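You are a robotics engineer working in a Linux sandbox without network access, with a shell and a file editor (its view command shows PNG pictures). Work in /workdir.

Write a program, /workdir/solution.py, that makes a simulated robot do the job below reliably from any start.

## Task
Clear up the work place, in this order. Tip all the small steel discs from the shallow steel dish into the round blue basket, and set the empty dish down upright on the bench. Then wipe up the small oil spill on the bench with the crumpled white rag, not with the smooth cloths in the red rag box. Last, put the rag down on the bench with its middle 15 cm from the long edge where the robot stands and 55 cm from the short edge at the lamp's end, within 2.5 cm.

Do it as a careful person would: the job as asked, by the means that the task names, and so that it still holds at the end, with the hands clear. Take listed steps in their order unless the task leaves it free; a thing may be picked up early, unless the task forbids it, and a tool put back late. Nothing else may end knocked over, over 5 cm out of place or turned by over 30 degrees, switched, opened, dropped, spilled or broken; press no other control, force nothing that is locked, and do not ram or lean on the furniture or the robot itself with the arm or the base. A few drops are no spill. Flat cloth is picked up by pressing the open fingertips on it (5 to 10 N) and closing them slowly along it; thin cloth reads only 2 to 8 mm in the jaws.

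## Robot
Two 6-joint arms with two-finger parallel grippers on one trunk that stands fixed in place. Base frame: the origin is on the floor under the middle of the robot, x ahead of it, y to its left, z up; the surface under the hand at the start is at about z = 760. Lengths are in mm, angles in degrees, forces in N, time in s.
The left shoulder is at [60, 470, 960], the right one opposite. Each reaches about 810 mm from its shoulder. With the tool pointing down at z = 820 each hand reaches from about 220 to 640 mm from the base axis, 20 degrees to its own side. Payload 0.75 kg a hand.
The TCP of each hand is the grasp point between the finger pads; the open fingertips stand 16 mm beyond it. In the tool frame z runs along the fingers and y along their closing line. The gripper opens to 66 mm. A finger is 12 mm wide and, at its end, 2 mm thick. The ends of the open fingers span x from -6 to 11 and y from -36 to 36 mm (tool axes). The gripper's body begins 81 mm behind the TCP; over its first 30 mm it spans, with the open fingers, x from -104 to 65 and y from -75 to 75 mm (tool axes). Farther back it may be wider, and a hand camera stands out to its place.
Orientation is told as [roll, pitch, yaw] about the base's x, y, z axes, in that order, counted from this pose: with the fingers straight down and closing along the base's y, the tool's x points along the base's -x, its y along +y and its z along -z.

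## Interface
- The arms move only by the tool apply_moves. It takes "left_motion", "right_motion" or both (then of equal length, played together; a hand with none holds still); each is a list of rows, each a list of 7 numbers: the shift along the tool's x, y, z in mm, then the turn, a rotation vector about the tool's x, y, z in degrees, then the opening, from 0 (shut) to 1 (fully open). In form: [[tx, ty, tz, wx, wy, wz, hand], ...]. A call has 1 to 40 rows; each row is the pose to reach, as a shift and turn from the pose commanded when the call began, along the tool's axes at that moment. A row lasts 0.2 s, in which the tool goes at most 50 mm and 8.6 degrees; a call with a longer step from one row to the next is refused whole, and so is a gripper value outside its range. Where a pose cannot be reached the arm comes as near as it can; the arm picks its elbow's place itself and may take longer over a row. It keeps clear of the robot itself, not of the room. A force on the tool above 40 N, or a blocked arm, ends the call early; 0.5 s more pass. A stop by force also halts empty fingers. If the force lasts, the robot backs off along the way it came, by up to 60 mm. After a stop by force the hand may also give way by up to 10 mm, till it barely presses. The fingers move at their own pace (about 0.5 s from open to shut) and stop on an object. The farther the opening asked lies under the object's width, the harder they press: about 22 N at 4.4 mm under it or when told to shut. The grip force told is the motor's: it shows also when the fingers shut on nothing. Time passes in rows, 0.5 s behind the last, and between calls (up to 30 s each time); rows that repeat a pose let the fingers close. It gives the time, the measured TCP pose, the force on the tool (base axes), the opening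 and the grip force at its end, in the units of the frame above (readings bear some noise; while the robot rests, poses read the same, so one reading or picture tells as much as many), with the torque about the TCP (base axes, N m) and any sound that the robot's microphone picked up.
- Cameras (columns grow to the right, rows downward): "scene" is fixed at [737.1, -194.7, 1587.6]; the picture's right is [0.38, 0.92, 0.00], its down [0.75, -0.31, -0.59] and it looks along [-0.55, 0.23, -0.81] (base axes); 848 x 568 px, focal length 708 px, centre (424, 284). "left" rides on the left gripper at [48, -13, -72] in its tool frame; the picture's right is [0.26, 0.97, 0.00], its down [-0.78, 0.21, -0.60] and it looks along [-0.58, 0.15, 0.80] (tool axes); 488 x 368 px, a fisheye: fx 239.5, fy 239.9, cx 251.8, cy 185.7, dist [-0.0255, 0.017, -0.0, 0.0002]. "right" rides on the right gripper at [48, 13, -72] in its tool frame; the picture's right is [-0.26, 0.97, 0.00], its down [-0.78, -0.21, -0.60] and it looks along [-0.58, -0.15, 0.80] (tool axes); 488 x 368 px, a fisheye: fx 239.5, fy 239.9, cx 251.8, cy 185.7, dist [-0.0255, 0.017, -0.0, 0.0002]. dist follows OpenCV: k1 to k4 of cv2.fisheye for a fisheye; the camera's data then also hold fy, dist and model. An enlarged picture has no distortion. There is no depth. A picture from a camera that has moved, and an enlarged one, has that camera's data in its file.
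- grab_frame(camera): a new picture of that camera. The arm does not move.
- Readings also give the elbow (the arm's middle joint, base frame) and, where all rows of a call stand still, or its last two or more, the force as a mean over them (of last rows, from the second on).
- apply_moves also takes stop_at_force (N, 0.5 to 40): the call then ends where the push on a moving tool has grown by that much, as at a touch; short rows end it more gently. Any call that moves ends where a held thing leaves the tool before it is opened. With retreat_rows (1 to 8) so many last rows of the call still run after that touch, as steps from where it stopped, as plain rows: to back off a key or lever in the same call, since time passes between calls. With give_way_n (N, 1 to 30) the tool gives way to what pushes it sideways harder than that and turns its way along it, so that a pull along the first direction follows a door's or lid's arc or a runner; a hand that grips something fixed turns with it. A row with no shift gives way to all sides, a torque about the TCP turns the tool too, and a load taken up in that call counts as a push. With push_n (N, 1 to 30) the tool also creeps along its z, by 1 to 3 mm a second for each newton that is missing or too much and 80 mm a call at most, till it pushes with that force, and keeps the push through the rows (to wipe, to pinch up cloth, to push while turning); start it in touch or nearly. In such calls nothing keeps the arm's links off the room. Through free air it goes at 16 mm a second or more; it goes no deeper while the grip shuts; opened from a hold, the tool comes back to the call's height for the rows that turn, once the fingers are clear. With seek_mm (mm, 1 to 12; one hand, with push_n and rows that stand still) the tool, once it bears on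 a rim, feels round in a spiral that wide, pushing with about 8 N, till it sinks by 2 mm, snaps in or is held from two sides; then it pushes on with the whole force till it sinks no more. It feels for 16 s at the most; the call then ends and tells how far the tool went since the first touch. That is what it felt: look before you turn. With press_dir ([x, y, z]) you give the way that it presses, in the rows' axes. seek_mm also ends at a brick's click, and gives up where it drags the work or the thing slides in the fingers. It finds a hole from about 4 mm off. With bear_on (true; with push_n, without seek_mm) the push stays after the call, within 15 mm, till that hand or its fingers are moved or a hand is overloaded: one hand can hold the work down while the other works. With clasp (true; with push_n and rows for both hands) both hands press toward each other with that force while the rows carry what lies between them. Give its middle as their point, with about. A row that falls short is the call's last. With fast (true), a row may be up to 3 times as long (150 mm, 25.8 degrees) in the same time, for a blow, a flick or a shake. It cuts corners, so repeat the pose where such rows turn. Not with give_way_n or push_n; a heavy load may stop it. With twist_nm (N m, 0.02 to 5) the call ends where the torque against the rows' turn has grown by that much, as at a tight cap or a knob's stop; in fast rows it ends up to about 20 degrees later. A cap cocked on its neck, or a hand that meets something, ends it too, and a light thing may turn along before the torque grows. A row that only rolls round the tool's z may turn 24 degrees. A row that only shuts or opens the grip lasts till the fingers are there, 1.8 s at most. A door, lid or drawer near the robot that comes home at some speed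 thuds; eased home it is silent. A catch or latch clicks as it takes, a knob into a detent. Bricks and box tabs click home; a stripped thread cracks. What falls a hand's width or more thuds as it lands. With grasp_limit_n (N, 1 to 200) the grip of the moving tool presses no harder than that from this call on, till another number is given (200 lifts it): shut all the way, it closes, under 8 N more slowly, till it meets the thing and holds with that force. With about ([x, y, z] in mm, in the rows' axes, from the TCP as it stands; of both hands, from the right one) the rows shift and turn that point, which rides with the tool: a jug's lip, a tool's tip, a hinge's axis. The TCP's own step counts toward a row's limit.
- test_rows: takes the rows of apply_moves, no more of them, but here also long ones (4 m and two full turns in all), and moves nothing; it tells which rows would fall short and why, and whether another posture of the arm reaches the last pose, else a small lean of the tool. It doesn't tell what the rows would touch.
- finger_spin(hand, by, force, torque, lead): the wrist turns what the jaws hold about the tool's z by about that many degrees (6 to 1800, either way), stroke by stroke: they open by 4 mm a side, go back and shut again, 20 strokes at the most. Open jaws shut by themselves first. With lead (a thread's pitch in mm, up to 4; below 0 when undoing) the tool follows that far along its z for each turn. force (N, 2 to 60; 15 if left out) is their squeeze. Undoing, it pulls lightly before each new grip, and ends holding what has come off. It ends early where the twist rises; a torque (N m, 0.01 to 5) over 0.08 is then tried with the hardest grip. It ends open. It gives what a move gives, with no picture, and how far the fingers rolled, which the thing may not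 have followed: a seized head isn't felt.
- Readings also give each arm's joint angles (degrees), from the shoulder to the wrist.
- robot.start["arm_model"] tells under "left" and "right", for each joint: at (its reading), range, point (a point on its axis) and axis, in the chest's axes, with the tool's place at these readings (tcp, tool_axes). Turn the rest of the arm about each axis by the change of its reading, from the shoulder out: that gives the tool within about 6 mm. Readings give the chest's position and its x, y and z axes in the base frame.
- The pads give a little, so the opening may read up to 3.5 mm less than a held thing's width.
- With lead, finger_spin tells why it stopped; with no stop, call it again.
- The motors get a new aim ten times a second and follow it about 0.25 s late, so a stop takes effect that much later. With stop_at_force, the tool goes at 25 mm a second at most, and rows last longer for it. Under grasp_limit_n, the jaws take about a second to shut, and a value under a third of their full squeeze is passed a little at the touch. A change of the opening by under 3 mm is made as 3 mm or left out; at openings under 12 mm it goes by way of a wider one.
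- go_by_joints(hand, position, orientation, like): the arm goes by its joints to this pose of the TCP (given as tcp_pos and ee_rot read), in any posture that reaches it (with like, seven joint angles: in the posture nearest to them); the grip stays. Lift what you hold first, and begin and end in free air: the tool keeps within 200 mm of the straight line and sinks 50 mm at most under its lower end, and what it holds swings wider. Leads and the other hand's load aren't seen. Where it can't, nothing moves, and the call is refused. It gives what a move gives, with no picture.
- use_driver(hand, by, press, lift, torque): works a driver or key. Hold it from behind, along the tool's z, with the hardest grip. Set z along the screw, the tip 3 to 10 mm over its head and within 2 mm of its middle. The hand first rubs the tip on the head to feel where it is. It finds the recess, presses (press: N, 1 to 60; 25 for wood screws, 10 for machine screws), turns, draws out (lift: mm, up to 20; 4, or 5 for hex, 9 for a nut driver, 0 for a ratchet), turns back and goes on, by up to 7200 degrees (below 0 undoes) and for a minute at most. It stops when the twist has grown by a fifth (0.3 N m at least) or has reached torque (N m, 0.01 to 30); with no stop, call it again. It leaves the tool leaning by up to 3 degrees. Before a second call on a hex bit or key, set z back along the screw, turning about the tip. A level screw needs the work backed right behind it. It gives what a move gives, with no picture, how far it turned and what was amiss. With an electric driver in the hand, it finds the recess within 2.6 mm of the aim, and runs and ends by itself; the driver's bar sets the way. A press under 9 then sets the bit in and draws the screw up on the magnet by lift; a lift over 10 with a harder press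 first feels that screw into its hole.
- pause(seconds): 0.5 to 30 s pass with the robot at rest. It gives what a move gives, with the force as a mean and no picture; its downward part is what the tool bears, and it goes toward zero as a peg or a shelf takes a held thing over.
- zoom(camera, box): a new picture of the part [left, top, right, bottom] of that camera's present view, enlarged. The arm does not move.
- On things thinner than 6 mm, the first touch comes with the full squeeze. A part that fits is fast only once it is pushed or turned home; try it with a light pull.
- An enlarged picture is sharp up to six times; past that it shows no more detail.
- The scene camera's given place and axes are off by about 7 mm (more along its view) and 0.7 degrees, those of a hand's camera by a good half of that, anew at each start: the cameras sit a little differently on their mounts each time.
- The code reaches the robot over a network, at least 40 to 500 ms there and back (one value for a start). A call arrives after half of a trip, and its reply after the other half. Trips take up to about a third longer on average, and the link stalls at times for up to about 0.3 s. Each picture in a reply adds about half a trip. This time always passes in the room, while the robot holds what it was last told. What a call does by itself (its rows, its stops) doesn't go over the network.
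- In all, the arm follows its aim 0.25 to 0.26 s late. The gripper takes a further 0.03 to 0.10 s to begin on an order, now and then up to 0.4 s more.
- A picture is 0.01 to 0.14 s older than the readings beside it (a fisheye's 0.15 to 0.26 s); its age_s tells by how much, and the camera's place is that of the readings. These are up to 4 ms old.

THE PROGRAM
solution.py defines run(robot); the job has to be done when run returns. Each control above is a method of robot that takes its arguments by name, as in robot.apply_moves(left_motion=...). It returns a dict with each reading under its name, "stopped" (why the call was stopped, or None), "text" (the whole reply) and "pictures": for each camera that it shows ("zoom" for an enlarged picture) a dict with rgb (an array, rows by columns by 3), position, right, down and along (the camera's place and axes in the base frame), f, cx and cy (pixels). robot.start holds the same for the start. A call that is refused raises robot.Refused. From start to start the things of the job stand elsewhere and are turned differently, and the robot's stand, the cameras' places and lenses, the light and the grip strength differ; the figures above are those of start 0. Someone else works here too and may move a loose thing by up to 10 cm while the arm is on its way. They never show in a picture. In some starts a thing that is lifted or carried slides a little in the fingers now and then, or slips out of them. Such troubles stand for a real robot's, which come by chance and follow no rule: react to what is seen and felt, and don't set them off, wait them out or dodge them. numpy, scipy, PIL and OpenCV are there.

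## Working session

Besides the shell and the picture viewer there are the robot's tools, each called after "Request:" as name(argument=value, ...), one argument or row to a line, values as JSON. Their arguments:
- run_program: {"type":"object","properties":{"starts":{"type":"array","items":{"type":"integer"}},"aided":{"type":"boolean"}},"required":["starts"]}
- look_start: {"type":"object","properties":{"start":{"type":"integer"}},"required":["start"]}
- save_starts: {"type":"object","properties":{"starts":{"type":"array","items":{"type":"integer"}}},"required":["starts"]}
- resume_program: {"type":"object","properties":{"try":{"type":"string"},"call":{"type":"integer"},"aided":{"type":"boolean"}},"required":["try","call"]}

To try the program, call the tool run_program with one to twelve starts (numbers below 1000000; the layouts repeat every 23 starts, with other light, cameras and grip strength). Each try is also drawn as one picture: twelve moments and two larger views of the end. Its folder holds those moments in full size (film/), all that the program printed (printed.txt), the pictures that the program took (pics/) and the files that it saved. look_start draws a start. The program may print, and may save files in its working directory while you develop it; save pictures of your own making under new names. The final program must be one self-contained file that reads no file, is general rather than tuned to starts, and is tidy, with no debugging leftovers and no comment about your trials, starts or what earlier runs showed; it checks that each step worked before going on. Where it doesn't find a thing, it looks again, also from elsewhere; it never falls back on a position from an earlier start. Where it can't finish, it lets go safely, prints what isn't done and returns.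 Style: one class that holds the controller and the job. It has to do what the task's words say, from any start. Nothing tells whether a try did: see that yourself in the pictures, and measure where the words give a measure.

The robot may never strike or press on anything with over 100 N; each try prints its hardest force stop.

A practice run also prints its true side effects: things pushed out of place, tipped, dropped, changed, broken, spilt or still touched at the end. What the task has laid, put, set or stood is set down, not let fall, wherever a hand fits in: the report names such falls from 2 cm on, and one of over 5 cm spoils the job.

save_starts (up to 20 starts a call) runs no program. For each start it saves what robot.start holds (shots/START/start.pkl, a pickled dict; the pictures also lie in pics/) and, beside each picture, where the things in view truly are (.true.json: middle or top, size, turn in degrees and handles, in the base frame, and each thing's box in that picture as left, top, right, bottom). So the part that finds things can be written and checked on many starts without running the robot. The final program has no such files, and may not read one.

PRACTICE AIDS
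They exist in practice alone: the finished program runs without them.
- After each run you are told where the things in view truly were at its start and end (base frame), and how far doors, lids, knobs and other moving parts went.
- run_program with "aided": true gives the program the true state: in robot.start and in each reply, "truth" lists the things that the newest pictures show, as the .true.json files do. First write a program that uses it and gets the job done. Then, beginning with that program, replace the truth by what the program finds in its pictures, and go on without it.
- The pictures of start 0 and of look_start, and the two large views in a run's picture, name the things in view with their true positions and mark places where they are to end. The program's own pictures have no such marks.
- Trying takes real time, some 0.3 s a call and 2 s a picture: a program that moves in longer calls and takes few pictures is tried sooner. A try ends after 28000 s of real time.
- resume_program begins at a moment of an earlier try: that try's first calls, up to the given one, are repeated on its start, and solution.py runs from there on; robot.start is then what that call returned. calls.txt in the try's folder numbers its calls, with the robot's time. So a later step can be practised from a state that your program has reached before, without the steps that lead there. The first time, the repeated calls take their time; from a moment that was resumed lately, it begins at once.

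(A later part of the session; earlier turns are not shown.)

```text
truly, at the end (base frame, mm): steel sample dish middle [424.0, 439.0, 772.0], turned -175.0 degrees; blue basket middle [445.0, 40.0, 793.0], turned -90.0 degrees; sample disc middle [446.0, 64.0, 767.0], turned -25.0 degrees; sample disc middle [447.0, 51.0, 766.0], turned -56.0 degrees; sample disc middle [471.0, 75.0, 770.0], turned -57.0 degrees; sample disc middle [478.0, 52.0, 765.0], turned 94.0 degrees; sample disc middle [477.0, 36.0, 766.0], turned 140.0 degrees; sample disc middle [454.0, 34.0, 765.0], turned -44.0 degrees; sample disc middle [425.0, 63.0, 766.0], turned -129.0 degrees; sample disc middle [431.0, 73.0, 765.0], turned 20.0 degrees; sample disc middle [452.0, 71.0, 765.0], turned 35.0 degrees; sample disc middle [473.0, 56.0, 766.0], turned -148.0 degrees; white rag middle [313.0, -197.0, 768.0], its own corners [[227.0, -219.0, 760.0], [349.0, -282.0, 760.0], [387.0, -168.0, 764.0], [282.0, -105.0, 760.0]], 76% lying open; dimmer dial middle [557.0, 136.0, 797.0], turned to 0.0 degrees (shut 0.0, open 270.0); steel disc middle [317.0, -377.0, 764.0], turned -14.0 degrees; steel disc middle [320.0, -369.0, 761.0], turned -67.0 degrees
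truly, parts that move: dimmer dial turns from 0 (shut) to 270 (open) degrees: 0 at the start, 0 to 0 on the way, 0 at the end
9  25.1 [  68] press<grasp_dish         l true [281.2 182.2 785.7] read [284.2, 183.3, 782.9] F [-3.  5. 10.] w 43.9 0.0  
#20  27.2 [  78] set_jaws<grasp_dish      l true [280.4 181.3 783.9] read [283.3, 182.4, 781.1] F [-7.  6.  6.] w 1.8 31.1  
#21  30.3 [  95] empty_dish<run           l true [276.  187.6 883.1] read [280.2, 189.0, 880.1] F [ -1.   1. -11.] w 1.8 31.1  
   pic#23 left saw ['long'] basket [437.  39.] dish [255.1 131.4] goal [341.5 269.3] skew -0.3
#24  37.5 [ 157] empty_dish<run           l true [341.6   6.  889.5] read [346.1, 1.5, 892.3] F [-7. 21. -2.] w 1.8 31.2  
#25  42.3 [ 206] empty_dish<run           l true [387.7  50.3 926.6] read [388.2, 50.6, 919.8] F [-16.   8.   1.] w 1.8 31.3  
   pic#27 left saw [] basket [437.  39.] dish [255.1 131.4] goal [341.5 269.3] skew -0.3
#28  49.4 [ 268] empty_dish<run           l true [428.8  89.  941.2] read [424.6, 86.3, 934.3] F [-12.   4.   5.] w 1.8 31.0  heard: thud
   pic#30 left saw [] basket [437.  39.] dish [255.1 131.4] goal [341.5 269.3] skew -0.3
#31  56.9 [ 294] empty_dish<run           l true [341.9   5.6 895.3] read [345.6, 1.4, 899.1] F [-9. 22. -2.] w 1.8 31.0  
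#32  61.7 [ 306] empty_dish<run           l true [388.7 479.5 896.1] read [389.6, 483.5, 894.4] F [-13.  -5.  -2.] w 1.8 30.5  
#33  64.4 [ 313] empty_dish<run           l true [394.6 482.6 791. ] read [394.8, 485.2, 789.3] F [4. 1. 5.] w 1.8 31.0  
#34  66.3 [ 319] press<empty_dish         l true [393.5 482.4 784.9] read [393.6, 484.9, 783.2] F [ 1. -1.  7.] w 1.8 31.6  
#35  69.1 [ 326] set_jaws<empty_dish      l true [392.8 482.6 784.4] read [392.9, 485.2, 782.8] F [-2. -1. -1.] w 44.2 0.0  
#36  71.3 [ 330] nudge<empty_dish         l true [374.1 499.1 838. ] read [374.2, 502.6, 836.1] F [ -1.  -3. -12.] w 44.5 0.1  
#37  72.8 [ 334] nudge<empty_dish         l true [376.4 499.2 926.3] read [376.9, 503.8, 924.2] F [ -1.  -1. -11.] w 44.5 0.1  
#38  74.9 [ 339] set_jaws<empty_dish      l true [377.  499.8 928.2] read [377.5, 504.4, 926.1] F [ 2. -1. -9.] w 66.0 0.0  
#39  76.4 [ 342] travel<look_down_on      l true [391.3 426.8 925.6] read [396.1, 430.4, 926.3] F [-14.   2.  -3.] w 66.0 0.0  
   pic#41 left saw ['dish'] basket [437.   38.9] dish [419.1 435.4] goal [341.5 269.3] skew -0.3
#42  80.4 [ 355] travel<look_down_on      l true [398.4  60.7 972.3] read [403.6, 60.2, 972.5] F [-19.  24.  -9.] w 66.0 0.0  
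   pic#44 left saw ['basket', 'long'] basket [437.9  37.8] dish [419.8 435. ] goal [342.5 268.9] skew -0.4

start 4: the program ran to its end; ended at 84 s after 44 calls; force stops 0; side effects: none; picture: runs/010_start4/film.png
truly, at the start (base frame, mm): steel sample dish middle [308.0, 223.0, 772.0], turned 52.0 degrees; blue basket middle [445.0, 40.0, 793.0], turned -90.0 degrees; sample disc middle [316.0, 233.0, 765.0], turned 149.0 degrees; sample disc middle [296.0, 225.0, 765.0], turned 149.0 degrees; sample disc middle [313.0, 212.0, 765.0], turned 114.0 degrees; sample disc middle [328.0, 249.0, 765.0], turned 86.0 degrees; sample disc middle [300.0, 255.0, 765.0], turned 59.0 degrees; sample disc middle [279.0, 237.0, 765.0], turned 98.0 degrees; sample disc middle [279.0, 208.0, 765.0], turned 101.0 degrees; sample disc middle [301.0, 191.0, 765.0], turned 58.0 degrees; sample disc middle [329.0, 198.0, 765.0], turned 58.0 degrees; sample disc middle [341.0, 223.0, 765.0], turned 172.0 degrees; green bench top top [635.0, -650.0, 760.0], turned -90.0 degrees; white rag middle [313.0, -197.0, 768.0], its own corners [[227.0, -219.0, 760.0], [348.0, -282.0, 760.0], [387.0, -169.0, 764.0], [282.0, -105.0, 760.0]], 76% lying open; dimmer dial middle [557.0, 136.0, 797.0], turned to 0.0 degrees (shut 0.0, open 270.0); small red box middle [594.0, -72.0, 798.0], turned -98.0 degrees
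truly, at the end (base frame, mm): steel sample dish middle [425.0, 440.0, 772.0], turned 85.0 degrees; blue basket middle [445.0, 40.0, 793.0], turned -90.0 degrees; sample disc middle [415.0, 36.0, 765.0], turned 11.0 degrees; sample disc middle [458.0, 77.0, 769.0], turned -163.0 degrees; sample disc middle [469.0, 65.0, 765.0], turned 47.0 degrees; sample disc middle [449.0, 79.0, 768.0], turned -112.0 degrees; sample disc middle [441.0, 72.0, 767.0], turned -162.0 degrees; sample disc middle [468.0, 71.0, 769.0], turned 168.0 degrees; sample disc middle [462.0, 56.0, 767.0], turned -57.0 degrees; sample disc middle [474.0, 36.0, 765.0], turned 102.0 degrees; sample disc middle [442.0, 52.0, 765.0], turned 142.0 degrees; sample disc middle [443.0, 55.0, 767.0], turned -116.0 degrees; white rag middle [313.0, -197.0, 768.0], its own corners [[227.0, -219.0, 760.0], [348.0, -282.0, 760.0], [387.0, -169.0, 764.0], [282.0, -105.0, 760.0]], 76% lying open; dimmer dial middle [557.0, 136.0, 797.0], turned to 0.0 degrees (shut 0.0, open 270.0); steel disc middle [316.0, -377.0, 764.0], turned -14.0 degrees; steel disc middle [320.0, -369.0, 761.0], turned -67.0 degrees
truly, parts that move: dimmer dial turns from 0 (shut) to 270 (open) degrees: 0 at the start, 0 to 0 on the way, 0 at the end
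5 [  68] press<grasp_dish         l true [317.1 276.8 785.8] read [319.1, 278.3, 782.4] F [-0.  3. 12.] w 44.0 0.2  
#20  28.1 [  78] set_jaws<grasp_dish      l true [317.1 275.4 784.3] read [319.0, 276.9, 780.9] F [-2.  1.  8.] w 3.2 33.2  
#21  31.3 [  97] empty_dish<run           l true [310.2 277.7 883.8] read [313.6, 279.8, 880.2] F [ -3.  -1. -12.] w 3.2 33.0  
   pic#23 left saw ['long'] basket [437.6  41.8] dish [302.3 222.8] goal [341.5 273.3] skew 0.1
#24  38.0 [ 156] empty_dish<run           l true [341.1   5.5 887.9] read [344.7, -0.3, 890.6] F [-8. 22. -2.] w 3.2 32.8  
#25  42.7 [ 205] empty_dish<run           l true [388.5  52.5 923.7] read [387.8, 52.2, 916.1] F [-17.   9.   1.] w 3.2 33.5  
   pic#27 left saw [] basket [437.6  41.8] dish [302.3 222.8] goal [341.5 273.3] skew 0.1
#28  49.9 [ 261] empty_dish<run           l true [430.8  89.4 939.3] read [426.0, 86.1, 931.5] F [-19.   7.   5.] w 3.2 32.5  heard: thud, thud
   pic#30 left saw [] basket [437.6  41.8] dish [302.3 222.8] goal [341.5 273.3] skew 0.1
#31  57.5 [ 289] empty_dish<run           l true [341.7   6.8 893.5] read [345.6, 1.5, 897.3] F [-8. 21. -2.] w 3.2 33.2  
#32  62.3 [ 305] empty_dish<run           l true [388.5 484.  893. ] read [390.2, 488.4, 891.3] F [-13.  -6.  -1.] w 2.2 32.6  
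#33  65.0 [ 312] empty_dish<run           l true [393.9 485.7 788.4] read [395.1, 488.5, 786.5] F [5. 2. 6.] w 2.2 33.1  
#34  67.0 [ 319] press<empty_dish         l true [394.1 485.6 787.4] read [395.3, 488.3, 785.5] F [1. 1. 8.] w 2.2 32.6  
#35  70.5 [ 327] set_jaws<empty_dish      l true [393.9 485.4 787.4] read [395.1, 488.1, 785.5] F [1. 1. 1.] w 44.2 0.1  
#36  72.7 [ 332] nudge<empty_dish         l true [374.4 499.9 839.2] read [375.5, 503.9, 837.2] F [ -2.  -2. -11.] w 44.2 0.1  
#37  74.2 [ 336] nudge<empty_dish         l true [375.6 500.5 929.8] read [376.9, 505.6, 927.8] F [ -0.  -2. -10.] w 44.2 0.1  
#38  76.3 [ 340] set_jaws<empty_dish      l true [375.4 502.2 931.8] read [376.8, 507.4, 929.8] F [ -1.   0. -10.] w 66.0 0.1  
#39  77.9 [ 344] travel<look_down_on      l true [391.8 430.2 926.2] read [397.8, 433.9, 927.2] F [-15.   3.  -3.] w 66.0 0.0  
   pic#41 left saw ['dish'] basket [437.7  41.8] dish [419.3 436.8] goal [341.6 273.5] skew 0.1
#42  81.9 [ 358] travel<look_down_on      l true [399.6  63.1 972.5] read [405.3, 62.0, 971.8] F [-19.  24.  -8.] w 66.0 0.0  
   pic#44 left saw ['basket', 'long'] basket [438.6  40. ] dish [420.  436.9] goal [342.6 272.8] skew -0.1

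start 5: the program ran to its end; ended at 74 s after 44 calls; force stops 0; side effects: none; picture: runs/010_start5/film.png
truly, at the start (base frame, mm): steel sample dish middle [319.0, 213.0, 772.0], turned 59.0 degrees; blue basket middle [445.0, 40.0, 793.0], turned -90.0 degrees; sample disc middle [325.0, 223.0, 765.0], turned 155.0 degrees; sample disc middle [307.0, 213.0, 765.0], turned 156.0 degrees; sample disc middle [325.0, 202.0, 765.0], turned 121.0 degrees; sample disc middle [336.0, 241.0, 765.0], turned 93.0 degrees; sample disc middle [308.0, 244.0, 765.0], turned 65.0 degrees; sample disc middle [288.0, 223.0, 765.0], turned 105.0 degrees; sample disc middle [292.0, 195.0, 765.0], turned 108.0 degrees; sample disc middle [316.0, 181.0, 765.0], turned 64.0 degrees; sample disc middle [342.0, 190.0, 765.0], turned 65.0 degrees; sample disc middle [351.0, 217.0, 765.0], turned 179.0 degrees; white rag middle [313.0, -197.0, 768.0], its own corners [[227.0, -219.0, 760.0], [348.0, -282.0, 760.0], [387.0, -169.0, 764.0], [282.0, -105.0, 760.0]], 76% lying open; dimmer dial middle [557.0, 136.0, 797.0], turned to 0.0 degrees (shut 0.0, open 270.0); lamp dimmer middle [582.0, 244.0, 794.0], turned -5.0 degrees; small red box middle [594.0, -72.0, 798.0], turned -98.0 degrees
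truly, at the end (base frame, mm): steel sample dish middle [422.0, 435.0, 772.0], turned 83.0 degrees; blue basket middle [445.0, 40.0, 793.0], turned -90.0 degrees; sample disc middle [447.0, 73.0, 767.0], turned 61.0 degrees; sample disc middle [429.0, 66.0, 765.0], turned -169.0 degrees; sample disc middle [429.0, 68.0, 767.0], turned 47.0 degrees; sample disc middle [459.0, 86.0, 772.0], turned 131.0 degrees; sample disc middle [470.0, 64.0, 768.0], turned -76.0 degrees; sample disc middle [455.0, 72.0, 770.0], turned 36.0 degrees; sample disc middle [472.0, 61.0, 766.0], turned -146.0 degrees; sample disc middle [449.0, 53.0, 766.0], turned -111.0 degrees; white rag middle [313.0, -197.0, 768.0], its own corners [[227.0, -219.0, 760.0], [348.0, -282.0, 760.0], [387.0, -169.0, 764.0], [282.0, -105.0, 760.0]], 76% lying open; dimmer dial middle [557.0, 136.0, 797.0], turned to 0.0 degrees (shut 0.0, open 270.0); steel disc middle [316.0, -377.0, 764.0], turned -14.0 degrees; steel disc middle [320.0, -369.0, 761.0], turned -67.0 degrees; steel disc middle [336.0, -377.0, 764.0], turned 27.0 degrees; steel disc middle [313.0, -390.0, 763.0], turned -11.0 degrees
truly, parts that move: dimmer dial turns from 0 (shut) to 270 (open) degrees: 0 at the start, 0 to 0 on the way, 0 at the end
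.4 [  60] press<grasp_dish         l true [314.7 268.3 785.9] read [320.2, 272.0, 788.7] F [-8.  8. 16.] w 44.2 0.7  
#20  23.6 [  73] set_jaws<grasp_dish      l true [315.3 268.2 783.8] read [320.8, 271.9, 786.6] F [-5.  4.  5.] w 1.8 29.2  
#21  26.6 [  91] empty_dish<run           l true [310.2 270.6 885.7] read [312.4, 271.9, 888.7] F [ -1.   1. -12.] w 1.8 29.0  
   pic#23 left saw [] basket [441.3  38.6] dish [319.3 212.2] goal [347.2 266.8] skew -0.9
#24  32.0 [ 139] empty_dish<run           l true [346.1   3.6 887.4] read [351.0, 14.0, 884.4] F [-8. 20. -2.] w 1.8 29.6  
#25  38.6 [ 213] empty_dish<run           l true [393.   47.7 925.8] read [406.2, 54.2, 937.2] F [-16.   9.   1.] w 1.8 28.7  
   pic#27 left saw [] basket [441.3  38.6] dish [319.3 212.2] goal [347.2 266.8] skew -0.9
#28  45.3 [ 271] empty_dish<run           l true [432.3  86.5 939.6] read [450.0, 99.4, 952.7] F [-17.   7.   6.] w 1.8 28.3  heard: thud, thud
   pic#30 left saw [] basket [441.3  38.6] dish [319.3 212.2] goal [347.2 266.8] skew -0.9
#31  52.3 [ 295] empty_dish<run           l true [346.1   3.1 893.6] read [350.6, 13.6, 891.6] F [-10.  20.  -2.] w 1.8 29.4  
#32  56.7 [ 308] empty_dish<run           l true [395.3 475.8 894.1] read [395.6, 478.3, 898.9] F [-12.  -5.  -2.] w 1.8 28.7  
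#33  59.2 [ 315] empty_dish<run           l true [399.2 477.8 789.4] read [400.6, 483.5, 793.9] F [4. 2. 5.] w 1.8 29.0  
#34  61.0 [ 322] press<empty_dish         l true [399.3 477.3 783.7] read [400.8, 483.2, 788.3] F [4. 1. 5.] w 1.8 28.8  
#35  63.2 [ 327] set_jaws<empty_dish      l true [398.5 477.  783.3] read [400.1, 482.9, 787.9] F [6. 2. 8.] w 43.5 0.1  
#36  65.2 [ 331] nudge<empty_dish         l true [377.6 500.6 835.1] read [378.6, 503.9, 839.8] F [ -2.  -3. -10.] w 43.9 0.1  
#37  66.5 [ 335] nudge<empty_dish         l true [381.  504.6 924.3] read [381.0, 505.6, 929.2] F [ -1.   0. -10.] w 43.9 0.1  
#38  68.5 [ 338] set_jaws<empty_dish      l true [381.3 505.  926.1] read [381.3, 505.9, 931.0] F [-1. -0. -9.] w 66.0 0.0  
#39  69.8 [ 341] travel<look_down_on      l true [397.3 424.9 925.6] read [392.7, 425.9, 926.7] F [-14.   2.  -4.] w 66.0 0.1  
   pic#41 left saw ['dish'] basket [441.5  38.5] dish [425.4 431.9] goal [347.4 267.2] skew -0.9
#42  73.2 [ 351] travel<look_down_on      l true [403.2  60.3 972.4] read [405.1, 67.2, 972.8] F [-18.  22.  -8.] w 66.0 0.0  
   pic#44 left saw ['basket', 'long'] basket [442.7  37.5] dish [426.4 431.5] goal [348.6 267.5] skew -0.9

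start 6: the program ran to its end; ended at 81 s after 44 calls; force stops 0; side effects: none; picture: runs/010_start6/film.png
truly, at the start (base frame, mm): steel sample dish middle [364.0, 205.0, 772.0], turned -81.0 degrees; blue basket middle [445.0, 40.0, 793.0], turned -90.0 degrees; sample disc middle [366.0, 193.0, 765.0], turned 16.0 degrees; sample disc middle [374.0, 213.0, 765.0], turned 16.0 degrees; sample disc middle [353.0, 209.0, 765.0], turned -19.0 degrees; sample disc middle [369.0, 173.0, 765.0], turned -47.0 degrees; sample disc middle [392.0, 189.0, 765.0], turned -74.0 degrees; sample disc middle [394.0, 217.0, 765.0], turned -35.0 degrees; sample disc middle [373.0, 236.0, 765.0], turned -32.0 degrees; sample disc middle [345.0, 232.0, 765.0], turned -75.0 degrees; sample disc middle [331.0, 207.0, 765.0], turned -75.0 degrees; sample disc middle [342.0, 181.0, 765.0], turned 39.0 degrees; green bench top top [635.0, -650.0, 760.0], turned -90.0 degrees; white rag middle [313.0, -197.0, 768.0], its own corners [[227.0, -219.0, 760.0], [349.0, -282.0, 760.0], [387.0, -168.0, 764.0], [282.0, -105.0, 760.0]], 76% lying open; dimmer dial middle [557.0, 136.0, 797.0], turned to 0.0 degrees (shut 0.0, open 270.0); lamp dimmer middle [582.0, 244.0, 794.0], turned -4.0 degrees
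truly, at the end (base frame, mm): steel sample dish middle [425.0, 443.0, 772.0], turned -50.0 degrees; blue basket middle [445.0, 40.0, 793.0], turned -90.0 degrees; sample disc middle [461.0, 72.0, 765.0], turned 173.0 degrees; sample disc middle [444.0, 74.0, 767.0], turned 114.0 degrees; sample disc middle [460.0, 59.0, 767.0], turned 8.0 degrees; sample disc middle [464.0, 45.0, 766.0], turned 79.0 degrees; sample disc middle [427.0, 63.0, 766.0], turned -72.0 degrees; sample disc middle [443.0, 81.0, 771.0], turned 77.0 degrees; sample disc middle [424.0, 81.0, 771.0], turned 2.0 degrees; sample disc middle [444.0, 65.0, 766.0], turned -102.0 degrees; sample disc middle [461.0, 78.0, 771.0], turned 8.0 degrees; sample disc middle [480.0, 36.0, 766.0], turned -120.0 degrees; green bench top top [635.0, -650.0, 760.0], turned -90.0 degrees; white rag middle [313.0, -197.0, 768.0], its own corners [[227.0, -219.0, 760.0], [349.0, -282.0, 760.0], [387.0, -168.0, 764.0], [282.0, -105.0, 760.0]], 76% lying open; dimmer dial middle [557.0, 136.0, 797.0], turned to 0.0 degrees (shut 0.0, open 270.0); steel disc middle [317.0, -377.0, 764.0], turned -14.0 degrees
truly, parts that move: dimmer dial turns from 0 (shut) to 270 (open) degrees: 0 at the start, 0 to 0 on the way, 0 at the end
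19  23.7 [  61] press<grasp_dish         l true [364.4 260.5 785.6] read [357.6, 260.7, 783.6] F [-8.  6.  7.] w 43.9 0.2  
#20  25.7 [  71] set_jaws<grasp_dish      l true [365.7 258.8 786. ] read [358.9, 258.9, 784.0] F [-8.  2.  6.] w 2.9 23.8  
#21  28.8 [  91] empty_dish<run           l true [359.8 261.  888.4] read [354.3, 265.4, 885.4] F [ -1.  -1. -12.] w 2.6 23.8  
   pic#23 left saw [] basket [444.2  37.2] dish [366.3 201.6] goal [350.  269.4] skew -0.8
#24  34.9 [ 145] empty_dish<run           l true [350.8   3.4 890.5] read [355.9, 10.9, 891.7] F [-7. 19. -2.] w 2.9 24.4  
#25  42.4 [ 220] empty_dish<run           l true [395.5  48.4 928.1] read [388.7, 53.2, 924.0] F [-16.   8.   2.] w 2.9 24.1  
   pic#27 left saw [] basket [444.2  37.2] dish [366.3 201.6] goal [350.  269.4] skew -0.8
#28  49.4 [ 276] empty_dish<run           l true [437.7  87.5 943.6] read [429.2, 92.3, 941.9] F [-17.   6.   5.] w 2.9 23.9  heard: thud, thud
   pic#30 left saw [] basket [444.2  37.2] dish [366.3 201.6] goal [350.  269.4] skew -0.8
#31  56.8 [ 301] empty_dish<run           l true [349.1   1.9 896.6] read [354.1, 10.3, 898.6] F [-7. 19. -1.] w 2.9 24.4  
#32  61.5 [ 315] empty_dish<run           l true [398.8 479.9 897.2] read [390.8, 480.6, 895.5] F [-12.  -4.  -0.] w 2.9 24.0  
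#33  64.0 [ 322] empty_dish<run           l true [403.7 481.7 793.1] read [397.2, 478.6, 792.6] F [3. 1. 6.] w 2.9 23.9  
#34  65.9 [ 327] press<empty_dish         l true [403.3 481.9 788.3] read [396.9, 478.7, 787.9] F [3. 1. 5.] w 2.9 23.6  
#35  68.2 [ 332] set_jaws<empty_dish      l true [403.  481.6 787.5] read [396.6, 478.3, 787.1] F [3. 2. 5.] w 43.9 0.1  
#36  70.3 [ 336] nudge<empty_dish         l true [387.3 500.1 841. ] read [379.7, 498.7, 840.2] F [ -1.  -2. -10.] w 43.9 0.0  
#37  71.8 [ 340] nudge<empty_dish         l true [390.1 498.2 930.8] read [381.6, 499.4, 929.0] F [ 1. -2. -9.] w 43.9 0.1  
#38  73.8 [ 344] set_jaws<empty_dish      l true [390.1 499.5 933.2] read [381.6, 500.7, 931.4] F [ 6.  1. -4.] w 65.8 0.0  
#39  75.3 [ 347] travel<look_down_on      l true [400.5 427.3 925.9] read [395.2, 435.0, 926.4] F [-13.   1.  -3.] w 65.8 0.0  
   pic#41 left saw ['dish'] basket [444.3  37.2] dish [430.7 437.1] goal [350.2 269.7] skew -0.8
#42  79.1 [ 359] travel<look_down_on      l true [406.3  58.3 972.8] read [407.7, 68.7, 971.9] F [-17.  22.  -8.] w 65.8 0.2  
   pic#44 left saw ['basket', 'long'] basket [445.3  36.1] dish [431.3 436.9] goal [351.2 269.6] skew -0.8

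start 7: the program ran to its end; ended at 72 s after 32 calls; force stops 0; side effects: sample dish tipped; picture: runs/010_start7/film.png
truly, at the start (base frame, mm): steel sample dish middle [265.0, 200.0, 772.0], turned 116.0 degrees; blue basket middle [445.0, 40.0, 793.0], turned -90.0 degrees; sample disc middle [260.0, 211.0, 765.0], turned -147.0 degrees; sample disc middle [258.0, 190.0, 765.0], turned -147.0 degrees; sample disc middle [277.0, 199.0, 765.0], turned 178.0 degrees; sample disc middle [250.0, 229.0, 765.0], turned 151.0 degrees; sample disc middle [233.0, 207.0, 765.0], turned 123.0 degrees; sample disc middle [240.0, 179.0, 765.0], turned 162.0 degrees; sample disc middle [265.0, 167.0, 765.0], turned 165.0 degrees; sample disc middle [291.0, 180.0, 765.0], turned 122.0 degrees; sample disc middle [297.0, 208.0, 765.0], turned 122.0 degrees; sample disc middle [279.0, 230.0, 765.0], turned -124.0 degrees; white rag middle [313.0, -197.0, 768.0], its own corners [[227.0, -219.0, 760.0], [349.0, -282.0, 760.0], [387.0, -168.0, 764.0], [282.0, -105.0, 760.0]], 76% lying open; dimmer dial middle [557.0, 136.0, 797.0], turned to 0.0 degrees (shut 0.0, open 270.0); small red box middle [594.0, -72.0, 798.0], turned -98.0 degrees; passed disc middle [451.0, -310.0, 770.0], turned -61.0 degrees
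truly, at the end (base frame, mm): steel sample dish middle [450.0, 152.0, 804.0], turned -153.0 degrees; blue basket middle [445.0, 39.0, 793.0], turned -92.0 degrees; sample disc middle [478.0, 51.0, 765.0], turned -17.0 degrees; sample disc middle [438.0, 39.0, 765.0], turned -10.0 degrees; sample disc middle [466.0, 68.0, 766.0], turned -108.0 degrees; sample disc middle [460.0, 71.0, 767.0], turned -106.0 degrees; sample disc middle [478.0, 52.0, 766.0], turned -89.0 degrees; sample disc middle [459.0, 46.0, 766.0], turned -5.0 degrees; sample disc middle [452.0, 55.0, 765.0], turned 119.0 degrees; sample disc middle [443.0, 61.0, 767.0], turned -166.0 degrees; sample disc middle [441.0, 74.0, 767.0], turned 123.0 degrees; sample disc middle [426.0, 74.0, 768.0], turned -98.0 degrees; green bench top top [635.0, -650.0, 760.0], turned -90.0 degrees; white rag middle [313.0, -197.0, 768.0], its own corners [[227.0, -219.0, 760.0], [349.0, -282.0, 760.0], [387.0, -168.0, 764.0], [282.0, -105.0, 760.0]], 76% lying open; lamp dimmer middle [582.0, 244.0, 794.0], turned -4.0 degrees; dimmer dial middle [557.0, 136.0, 797.0], turned to 0.0 degrees (shut 0.0, open 270.0)
truly, parts that move: dimmer dial turns from 0 (shut) to 270 (open) degrees: 0 at the start, 0 to 0 on the way, 0 at the end
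.] w 66.0 0.1  
#15  24.6 [  62] grasp_dish<empty_dish    l true [310.8 256.9 824.6] read [320.1, 252.2, 826.5] F [ 3. -0.  6.] w 43.9 0.1  
   pic#17 left saw ['dish', 'long'] basket [435.9  44.8] dish [259.5 203.8] goal [342.  267.7] skew -0.3
#18  29.3 [  74] nudge<grasp_dish         l true [299.8 243.9 791.8] read [308.0, 238.7, 790.5] F [ 3. -1.  6.] w 43.9 0.1  
#19  31.5 [  78] press<grasp_dish         l true [299.1 243.4 787. ] read [307.4, 238.2, 785.6] F [ 4. -1.  8.] w 43.9 0.0  
#20  33.9 [  89] set_jaws<grasp_dish      l true [298.7 243.  786. ] read [307.0, 237.8, 784.6] F [-4.  0.  4.] w 1.8 33.2  
#21  37.3 [ 112] empty_dish<run           l true [295.  246.8 888. ] read [302.1, 241.2, 888.3] F [  0.   1. -10.] w 1.8 32.9  
   pic#23 left saw [] basket [435.9  44.8] dish [259.5 203.8] goal [342.  267.7] skew -0.3
#24  46.4 [ 191] empty_dish<run           l true [341.2  11.2 889.7] read [343.4, 7.4, 887.3] F [-6. 18. -2.] w 1.8 33.4  
#25  51.6 [ 241] empty_dish<run           l true [387.8  56.1 925.7] read [396.0, 53.3, 928.1] F [-12.   6.   1.] w 1.8 33.3  
   pic#27 left saw [] basket [435.9  44.8] dish [259.5 203.8] goal [342.  267.7] skew -0.3
#28  59.8 [ 310] empty_dish<run           l true [428.4  94.4 941. ] read [436.7, 95.2, 943.9] F [-15.   6.   6.] w 1.8 32.7  heard: thud
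   pic#30 left saw [] basket [435.9  44.8] dish [259.5 203.8] goal [342.  267.7] skew -0.3
#31  68.4 [ 336] empty_dish<run           l true [341.7  10.  895.8] read [343.4, 6.6, 895.2] F [-7. 18. -1.] w 1.8 32.6  
#32  71.9 [ 347] empty_dish<run           l true [364.6 234.5 887.5] read [369.8, 230.9, 889.5] F [2. 0. 2.] w 0.0 25.7 stopped in row 10 (left hand): the held thing left the tool; the commanded pose is now the measured one stopped in row 10 (left hand): the held thing left the tool; the commanded pose is now the measured one
Traceback (most recent call last):
  File "solution.py", line 899, in run
    try: job.run()
         ~~~~~~~^^
  File "solution.py", line 859, in run
    self.empty_dish()
    ~~~~~~~~~~~~~~~^^
  File "solution.py", line 762, in empty_dish
    self.move("left", [dish_at(spot, side, 115) @ grip], step=25)
    ~~~~~~~~~^^^^^^^^^^^^^^^^^^^^^^^^^^^^^^^^^^^^^^^^^^^^^^^^^^^^
  File "solution.py", line 639, in move
    raise RuntimeError(f"the {hand} arm was stopped: {self.reading['stopped']}")
RuntimeError: the left arm was stopped: stopped in row 10 (left hand): the held thing left the tool; the commanded pose is now the measured one

start 8: the program ran to its end; ended at 83 s after 44 calls; force stops 0; side effects: none; picture: runs/010_start8/film.png
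truly, at the start (base frame, mm): steel sample dish middle [286.0, 165.0, 772.0], turned 83.0 degrees; blue basket middle [445.0, 40.0, 793.0], turned -90.0 degrees; sample disc middle [287.0, 177.0, 765.0], turned 180.0 degrees; sample disc middle [275.0, 160.0, 765.0], turned -180.0 degrees; sample disc middle [296.0, 158.0, 765.0], turned 145.0 degrees; sample disc middle [290.0, 197.0, 765.0], turned 117.0 degrees; sample disc middle [263.0, 188.0, 765.0], turned 90.0 degrees; sample disc middle [254.0, 162.0, 765.0], turned 129.0 degrees; sample disc middle [268.0, 137.0, 765.0], turned 132.0 degrees; sample disc middle [297.0, 134.0, 765.0], turned 89.0 degrees; sample disc middle [317.0, 154.0, 765.0], turned 89.0 degrees; sample disc middle [314.0, 182.0, 765.0], turned -157.0 degrees; white rag middle [313.0, -197.0, 768.0], its own corners [[227.0, -219.0, 760.0], [348.0, -282.0, 760.0], [387.0, -169.0, 764.0], [282.0, -105.0, 760.0]], 76% lying open; passed disc middle [450.0, -310.0, 770.0], turned -61.0 degrees; passed disc middle [429.0, -329.0, 769.0], turned 62.0 degrees; small red box middle [594.0, -72.0, 798.0], turned -98.0 degrees
truly, at the end (base frame, mm): steel sample dish middle [428.0, 431.0, 772.0], turned 135.0 degrees; blue basket middle [445.0, 40.0, 793.0], turned -91.0 degrees; sample disc middle [454.0, 61.0, 766.0], turned -34.0 degrees; sample disc middle [476.0, 57.0, 768.0], turned -110.0 degrees; sample disc middle [456.0, 66.0, 765.0], turned 53.0 degrees; sample disc middle [468.0, 66.0, 767.0], turned 67.0 degrees; sample disc middle [479.0, 46.0, 767.0], turned 178.0 degrees; sample disc middle [457.0, 44.0, 767.0], turned 173.0 degrees; sample disc middle [457.0, 73.0, 769.0], turned -112.0 degrees; sample disc middle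 [442.0, 44.0, 765.0], turned -48.0 degrees; sample disc middle [434.0, 52.0, 766.0], turned 161.0 degrees; sample disc middle [480.0, 38.0, 767.0], turned 87.0 degrees; white rag middle [313.0, -197.0, 768.0], its own corners [[227.0, -219.0, 760.0], [348.0, -282.0, 760.0], [387.0, -169.0, 764.0], [282.0, -105.0, 760.0]], 76% lying open; dimmer dial middle [557.0, 136.0, 797.0], turned to 0.0 degrees (shut 0.0, open 270.0); steel disc middle [316.0, -377.0, 764.0], turned -14.0 degrees; steel disc middle [336.0, -377.0, 764.0], turned 27.0 degrees
truly, parts that move: dimmer dial turns from 0 (shut) to 270 (open) degrees: 0 at the start, 0 to 0 on the way, 0 at the end
  64] press<grasp_dish         l true [308.7 216.9 786.8] read [317.4, 214.7, 790.1] F [3. 1. 5.] w 43.9 0.1  
#20  27.8 [  76] set_jaws<grasp_dish      l true [307.4 215.7 785.4] read [316.2, 213.5, 788.7] F [ 3. -1.  8.] w 1.8 32.9  
#21  30.9 [  98] empty_dish<run           l true [302.  219.8 884. ] read [308.1, 215.5, 888.4] F [  0.   1. -11.] w 1.8 33.2  
   pic#23 left saw ['long'] basket [437.9  43.2] dish [281.9 169. ] goal [343.8 272.3] skew -0.8
#24  38.2 [ 163] empty_dish<run           l true [341.9   9.6 888.4] read [343.4, 9.5, 887.4] F [-7. 19. -2.] w 1.8 33.2  
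#25  42.8 [ 211] empty_dish<run           l true [387.9  54.  925.3] read [400.6, 53.9, 934.4] F [-16.   9.   2.] w 1.8 33.0  
   pic#27 left saw [] basket [437.9  43.2] dish [281.9 169. ] goal [343.8 272.3] skew -0.8
#28  50.1 [ 265] empty_dish<run           l true [429.3  92.6 941.4] read [444.2, 96.7, 950.3] F [-12.   3.   5.] w 1.8 33.6  heard: thud, thud
   pic#30 left saw [] basket [437.9  43.2] dish [281.9 169. ] goal [343.8 272.3] skew -0.8
#31  57.8 [ 288] empty_dish<run           l true [342.1   8.3 894.3] read [342.7, 8.3, 894.0] F [-8. 18. -2.] w 1.8 33.3  
#32  62.5 [ 302] empty_dish<run           l true [391.2 483.4 894.7] read [397.5, 485.1, 899.6] F [-12.  -5.  -1.] w 1.8 33.1  
#33  65.5 [ 309] empty_dish<run           l true [398.3 485.9 792.4] read [404.6, 491.4, 796.0] F [ 3.  2. 12.] w 1.8 32.8  
#34  67.4 [ 315] press<empty_dish         l true [398.1 485.7 792.2] read [404.4, 491.3, 795.8] F [ 4.  2. 10.] w 1.8 32.9  
#35  70.5 [ 322] set_jaws<empty_dish      l true [397.8 485.4 792.4] read [404.1, 490.9, 796.0] F [-2. -3. -2.] w 43.9 0.1  
#36  72.7 [ 327] nudge<empty_dish         l true [375.8 506.4 841.2] read [382.3, 509.7, 845.3] F [  4.  -0. -10.] w 43.9 0.0  
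#37  74.3 [ 330] nudge<empty_dish         l true [377.1 510.2 927.4] read [383.3, 510.6, 932.4] F [ 1. -2. -9.] w 43.9 0.2  
#38  76.2 [ 334] set_jaws<empty_dish      l true [377.6 511.1 929.6] read [383.7, 511.5, 934.6] F [ 2. -0. -8.] w 65.5 0.0  
#39  77.7 [ 338] travel<look_down_on      l true [394.4 429.6 926.5] read [396.7, 426.0, 928.4] F [-13.   2.  -2.] w 65.5 0.0  
   pic#41 left saw ['dish'] basket [438.   43.1] dish [424.7 432. ] goal [343.9 272.6] skew -0.8
#42  81.6 [ 347] travel<look_down_on      l true [399.6  64.6 972.4] read [400.3, 62.2, 973.8] F [-18.  20.  -8.] w 65.5 0.0  
   pic#44 left saw ['basket', 'long'] basket [439.8  41.9] dish [425.5 431.9] goal [345.3 272.6] skew -0.7

start 9: the program ran to its end; ended at 92 s after 44 calls; force stops 0; side effects: none; picture: runs/010_start9/film.png
truly, at the start (base frame, mm): steel sample dish middle [374.0, 263.0, 772.0], turned -146.0 degrees; blue basket middle [495.0, 90.0, 793.0], turned -90.0 degrees; sample disc middle [364.0, 256.0, 765.0], turned -50.0 degrees; sample disc middle [385.0, 258.0, 765.0], turned -49.0 degrees; sample disc middle [373.0, 275.0, 765.0], turned -84.0 degrees; sample disc middle [347.0, 245.0, 765.0], turned -112.0 degrees; sample disc middle [371.0, 230.0, 765.0], turned -140.0 degrees; sample disc middle [398.0, 241.0, 765.0], turned -100.0 degrees; sample disc middle [406.0, 267.0, 765.0], turned -97.0 degrees; sample disc middle [391.0, 291.0, 765.0], turned -141.0 degrees; sample disc middle [362.0, 293.0, 765.0], turned -140.0 degrees; sample disc middle [343.0, 273.0, 765.0], turned -26.0 degrees; green bench top top [685.0, -600.0, 760.0], turned -90.0 degrees; white rag middle [363.0, -147.0, 768.0], its own corners [[277.0, -169.0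, 760.0], [399.0, -232.0, 760.0], [437.0, -118.0, 764.0], [332.0, -55.0, 760.0]], 76% lying open; dimmer dial middle [607.0, 186.0, 797.0], turned to 0.0 degrees (shut 0.0, open 270.0); steel disc middle [370.0, -319.0, 761.0], turned -67.0 degrees
truly, at the end (base frame, mm): steel sample dish middle [469.0, 478.0, 772.0], turned -127.0 degrees; blue basket middle [495.0, 90.0, 793.0], turned -90.0 degrees; sample disc middle [527.0, 103.0, 765.0], turned -124.0 degrees; sample disc middle [509.0, 116.0, 768.0], turned 86.0 degrees; sample disc middle [523.0, 78.0, 765.0], turned 35.0 degrees; sample disc middle [520.0, 97.0, 766.0], turned 137.0 degrees; sample disc middle [495.0, 94.0, 766.0], turned -16.0 degrees; sample disc middle [488.0, 123.0, 765.0], turned -78.0 degrees; sample disc middle [520.0, 116.0, 769.0], turned 158.0 degrees; sample disc middle [503.0, 124.0, 769.0], turned -179.0 degrees; sample disc middle [503.0, 110.0, 766.0], turned 20.0 degrees; green bench top top [685.0, -600.0, 760.0], turned -90.0 degrees; white rag middle [363.0, -147.0, 768.0], its own corners [[277.0, -169.0, 760.0], [399.0, -232.0, 760.0], [437.0, -118.0, 764.0], [332.0, -55.0, 760.0]], 76% lying open; dimmer dial middle [607.0, 186.0, 797.0], turned to 0.0 degrees (shut 0.0, open 270.0); steel disc middle [345.0, -351.0, 763.0], turned -57.0 degrees; steel disc middle [343.0, -365.0, 761.0], turned -53.0 degrees
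truly, parts that move: dimmer dial turns from 0 (shut) to 270 (open) degrees: 0 at the start, 0 to 0 on the way, 0 at the end
<grasp_dish         l true [358.8 313.7 786.5] read [358.1, 311.8, 787.5] F [-9.  4. 14.] w 44.2 0.7  
#20  31.3 [  87] set_jaws<grasp_dish      l true [360.6 313.2 785.9] read [360.1, 311.3, 786.9] F [-2. -0.  5.] w 3.2 33.4  
#21  34.7 [ 109] empty_dish<run           l true [354.6 314.3 887.4] read [351.2, 316.7, 887.8] F [  1.  -2. -11.] w 3.2 32.3  
   pic#23 left saw ['long'] basket [494.2  85.4] dish [377.2 258.4] goal [401.3 307.7] skew -1.0
#24  41.4 [ 165] empty_dish<run           l true [398.3  50.1 889.2] read [403.3, 64.8, 887.4] F [-8. 15.  0.] w 3.2 32.9  
#25  49.1 [ 248] empty_dish<run           l true [445.4  95.8 926.2] read [445.2, 104.8, 931.7] F [-16.   6.   1.] w 3.2 32.8  
   pic#27 left saw [] basket [494.2  85.4] dish [377.2 258.4] goal [401.3 307.7] skew -1.0
#28  56.9 [ 317] empty_dish<run           l true [486.5 133.8 941.6] read [487.2, 148.1, 949.1] F [-18.   5.   6.] w 3.2 33.2  heard: thud, thud, thud
   pic#30 left saw [] basket [494.2  85.4] dish [377.2 258.4] goal [401.3 307.7] skew -1.0
#31  65.0 [ 343] empty_dish<run           l true [397.9  48.3 895.9] read [403.0, 62.8, 895.5] F [-9. 15. -1.] w 3.2 33.3  
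#32  69.7 [ 358] empty_dish<run           l true [438.5 510.1 894.8] read [433.5, 511.1, 896.9] F [-12.  -4.  -1.] w 3.2 33.1  
#33  72.6 [ 367] empty_dish<run           l true [441.4 510.4 790.2] read [439.6, 509.7, 792.7] F [2. 2. 6.] w 2.9 33.0  
#34  74.7 [ 375] press<empty_dish         l true [440.5 510.4 784.7] read [439.0, 509.6, 787.4] F [-2. -1.  8.] w 2.9 32.6  
#35  77.4 [ 382] set_jaws<empty_dish      l true [441.  510.2 783.9] read [439.6, 509.4, 786.6] F [-2. -0.  9.] w 43.3 0.0  
#36  79.9 [ 387] nudge<empty_dish         l true [421.2 529.5 834.7] read [418.0, 529.2, 837.5] F [  6.   1. -10.] w 43.9 0.0  
#37  81.6 [ 392] nudge<empty_dish         l true [425.7 529.1 924.2] read [420.2, 530.0, 926.9] F [ 1.  0. -9.] w 43.9 0.1  
#38  84.1 [ 397] set_jaws<empty_dish      l true [425.3 529.4 925.2] read [419.8, 530.2, 927.9] F [-1. -2.  0.] w 65.8 0.0  
#39  85.8 [ 400] travel<look_down_on      l true [453.9 461.4 925.9] read [446.4, 467.9, 928.0] F [-14.   0.  -2.] w 65.8 0.1  
   pic#41 left saw ['dish'] basket [494.1  85.4] dish [475.4 469.5] goal [401.2 307.9] skew -1.0
#42  90.1 [ 411] travel<look_down_on      l true [454.  101.4 973.1] read [453.4, 114.6, 972.3] F [-19.  18.  -6.] w 65.8 0.1  
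   pic#44 left saw ['basket', 'long'] basket [496.1  83.1] dish [477.1 469.2] goal [403.7 307.8] skew -1.2

start 10: the program ran to its end; ended at 79 s after 44 calls; force stops 0; side effects: none; picture: runs/010_start10/film.png
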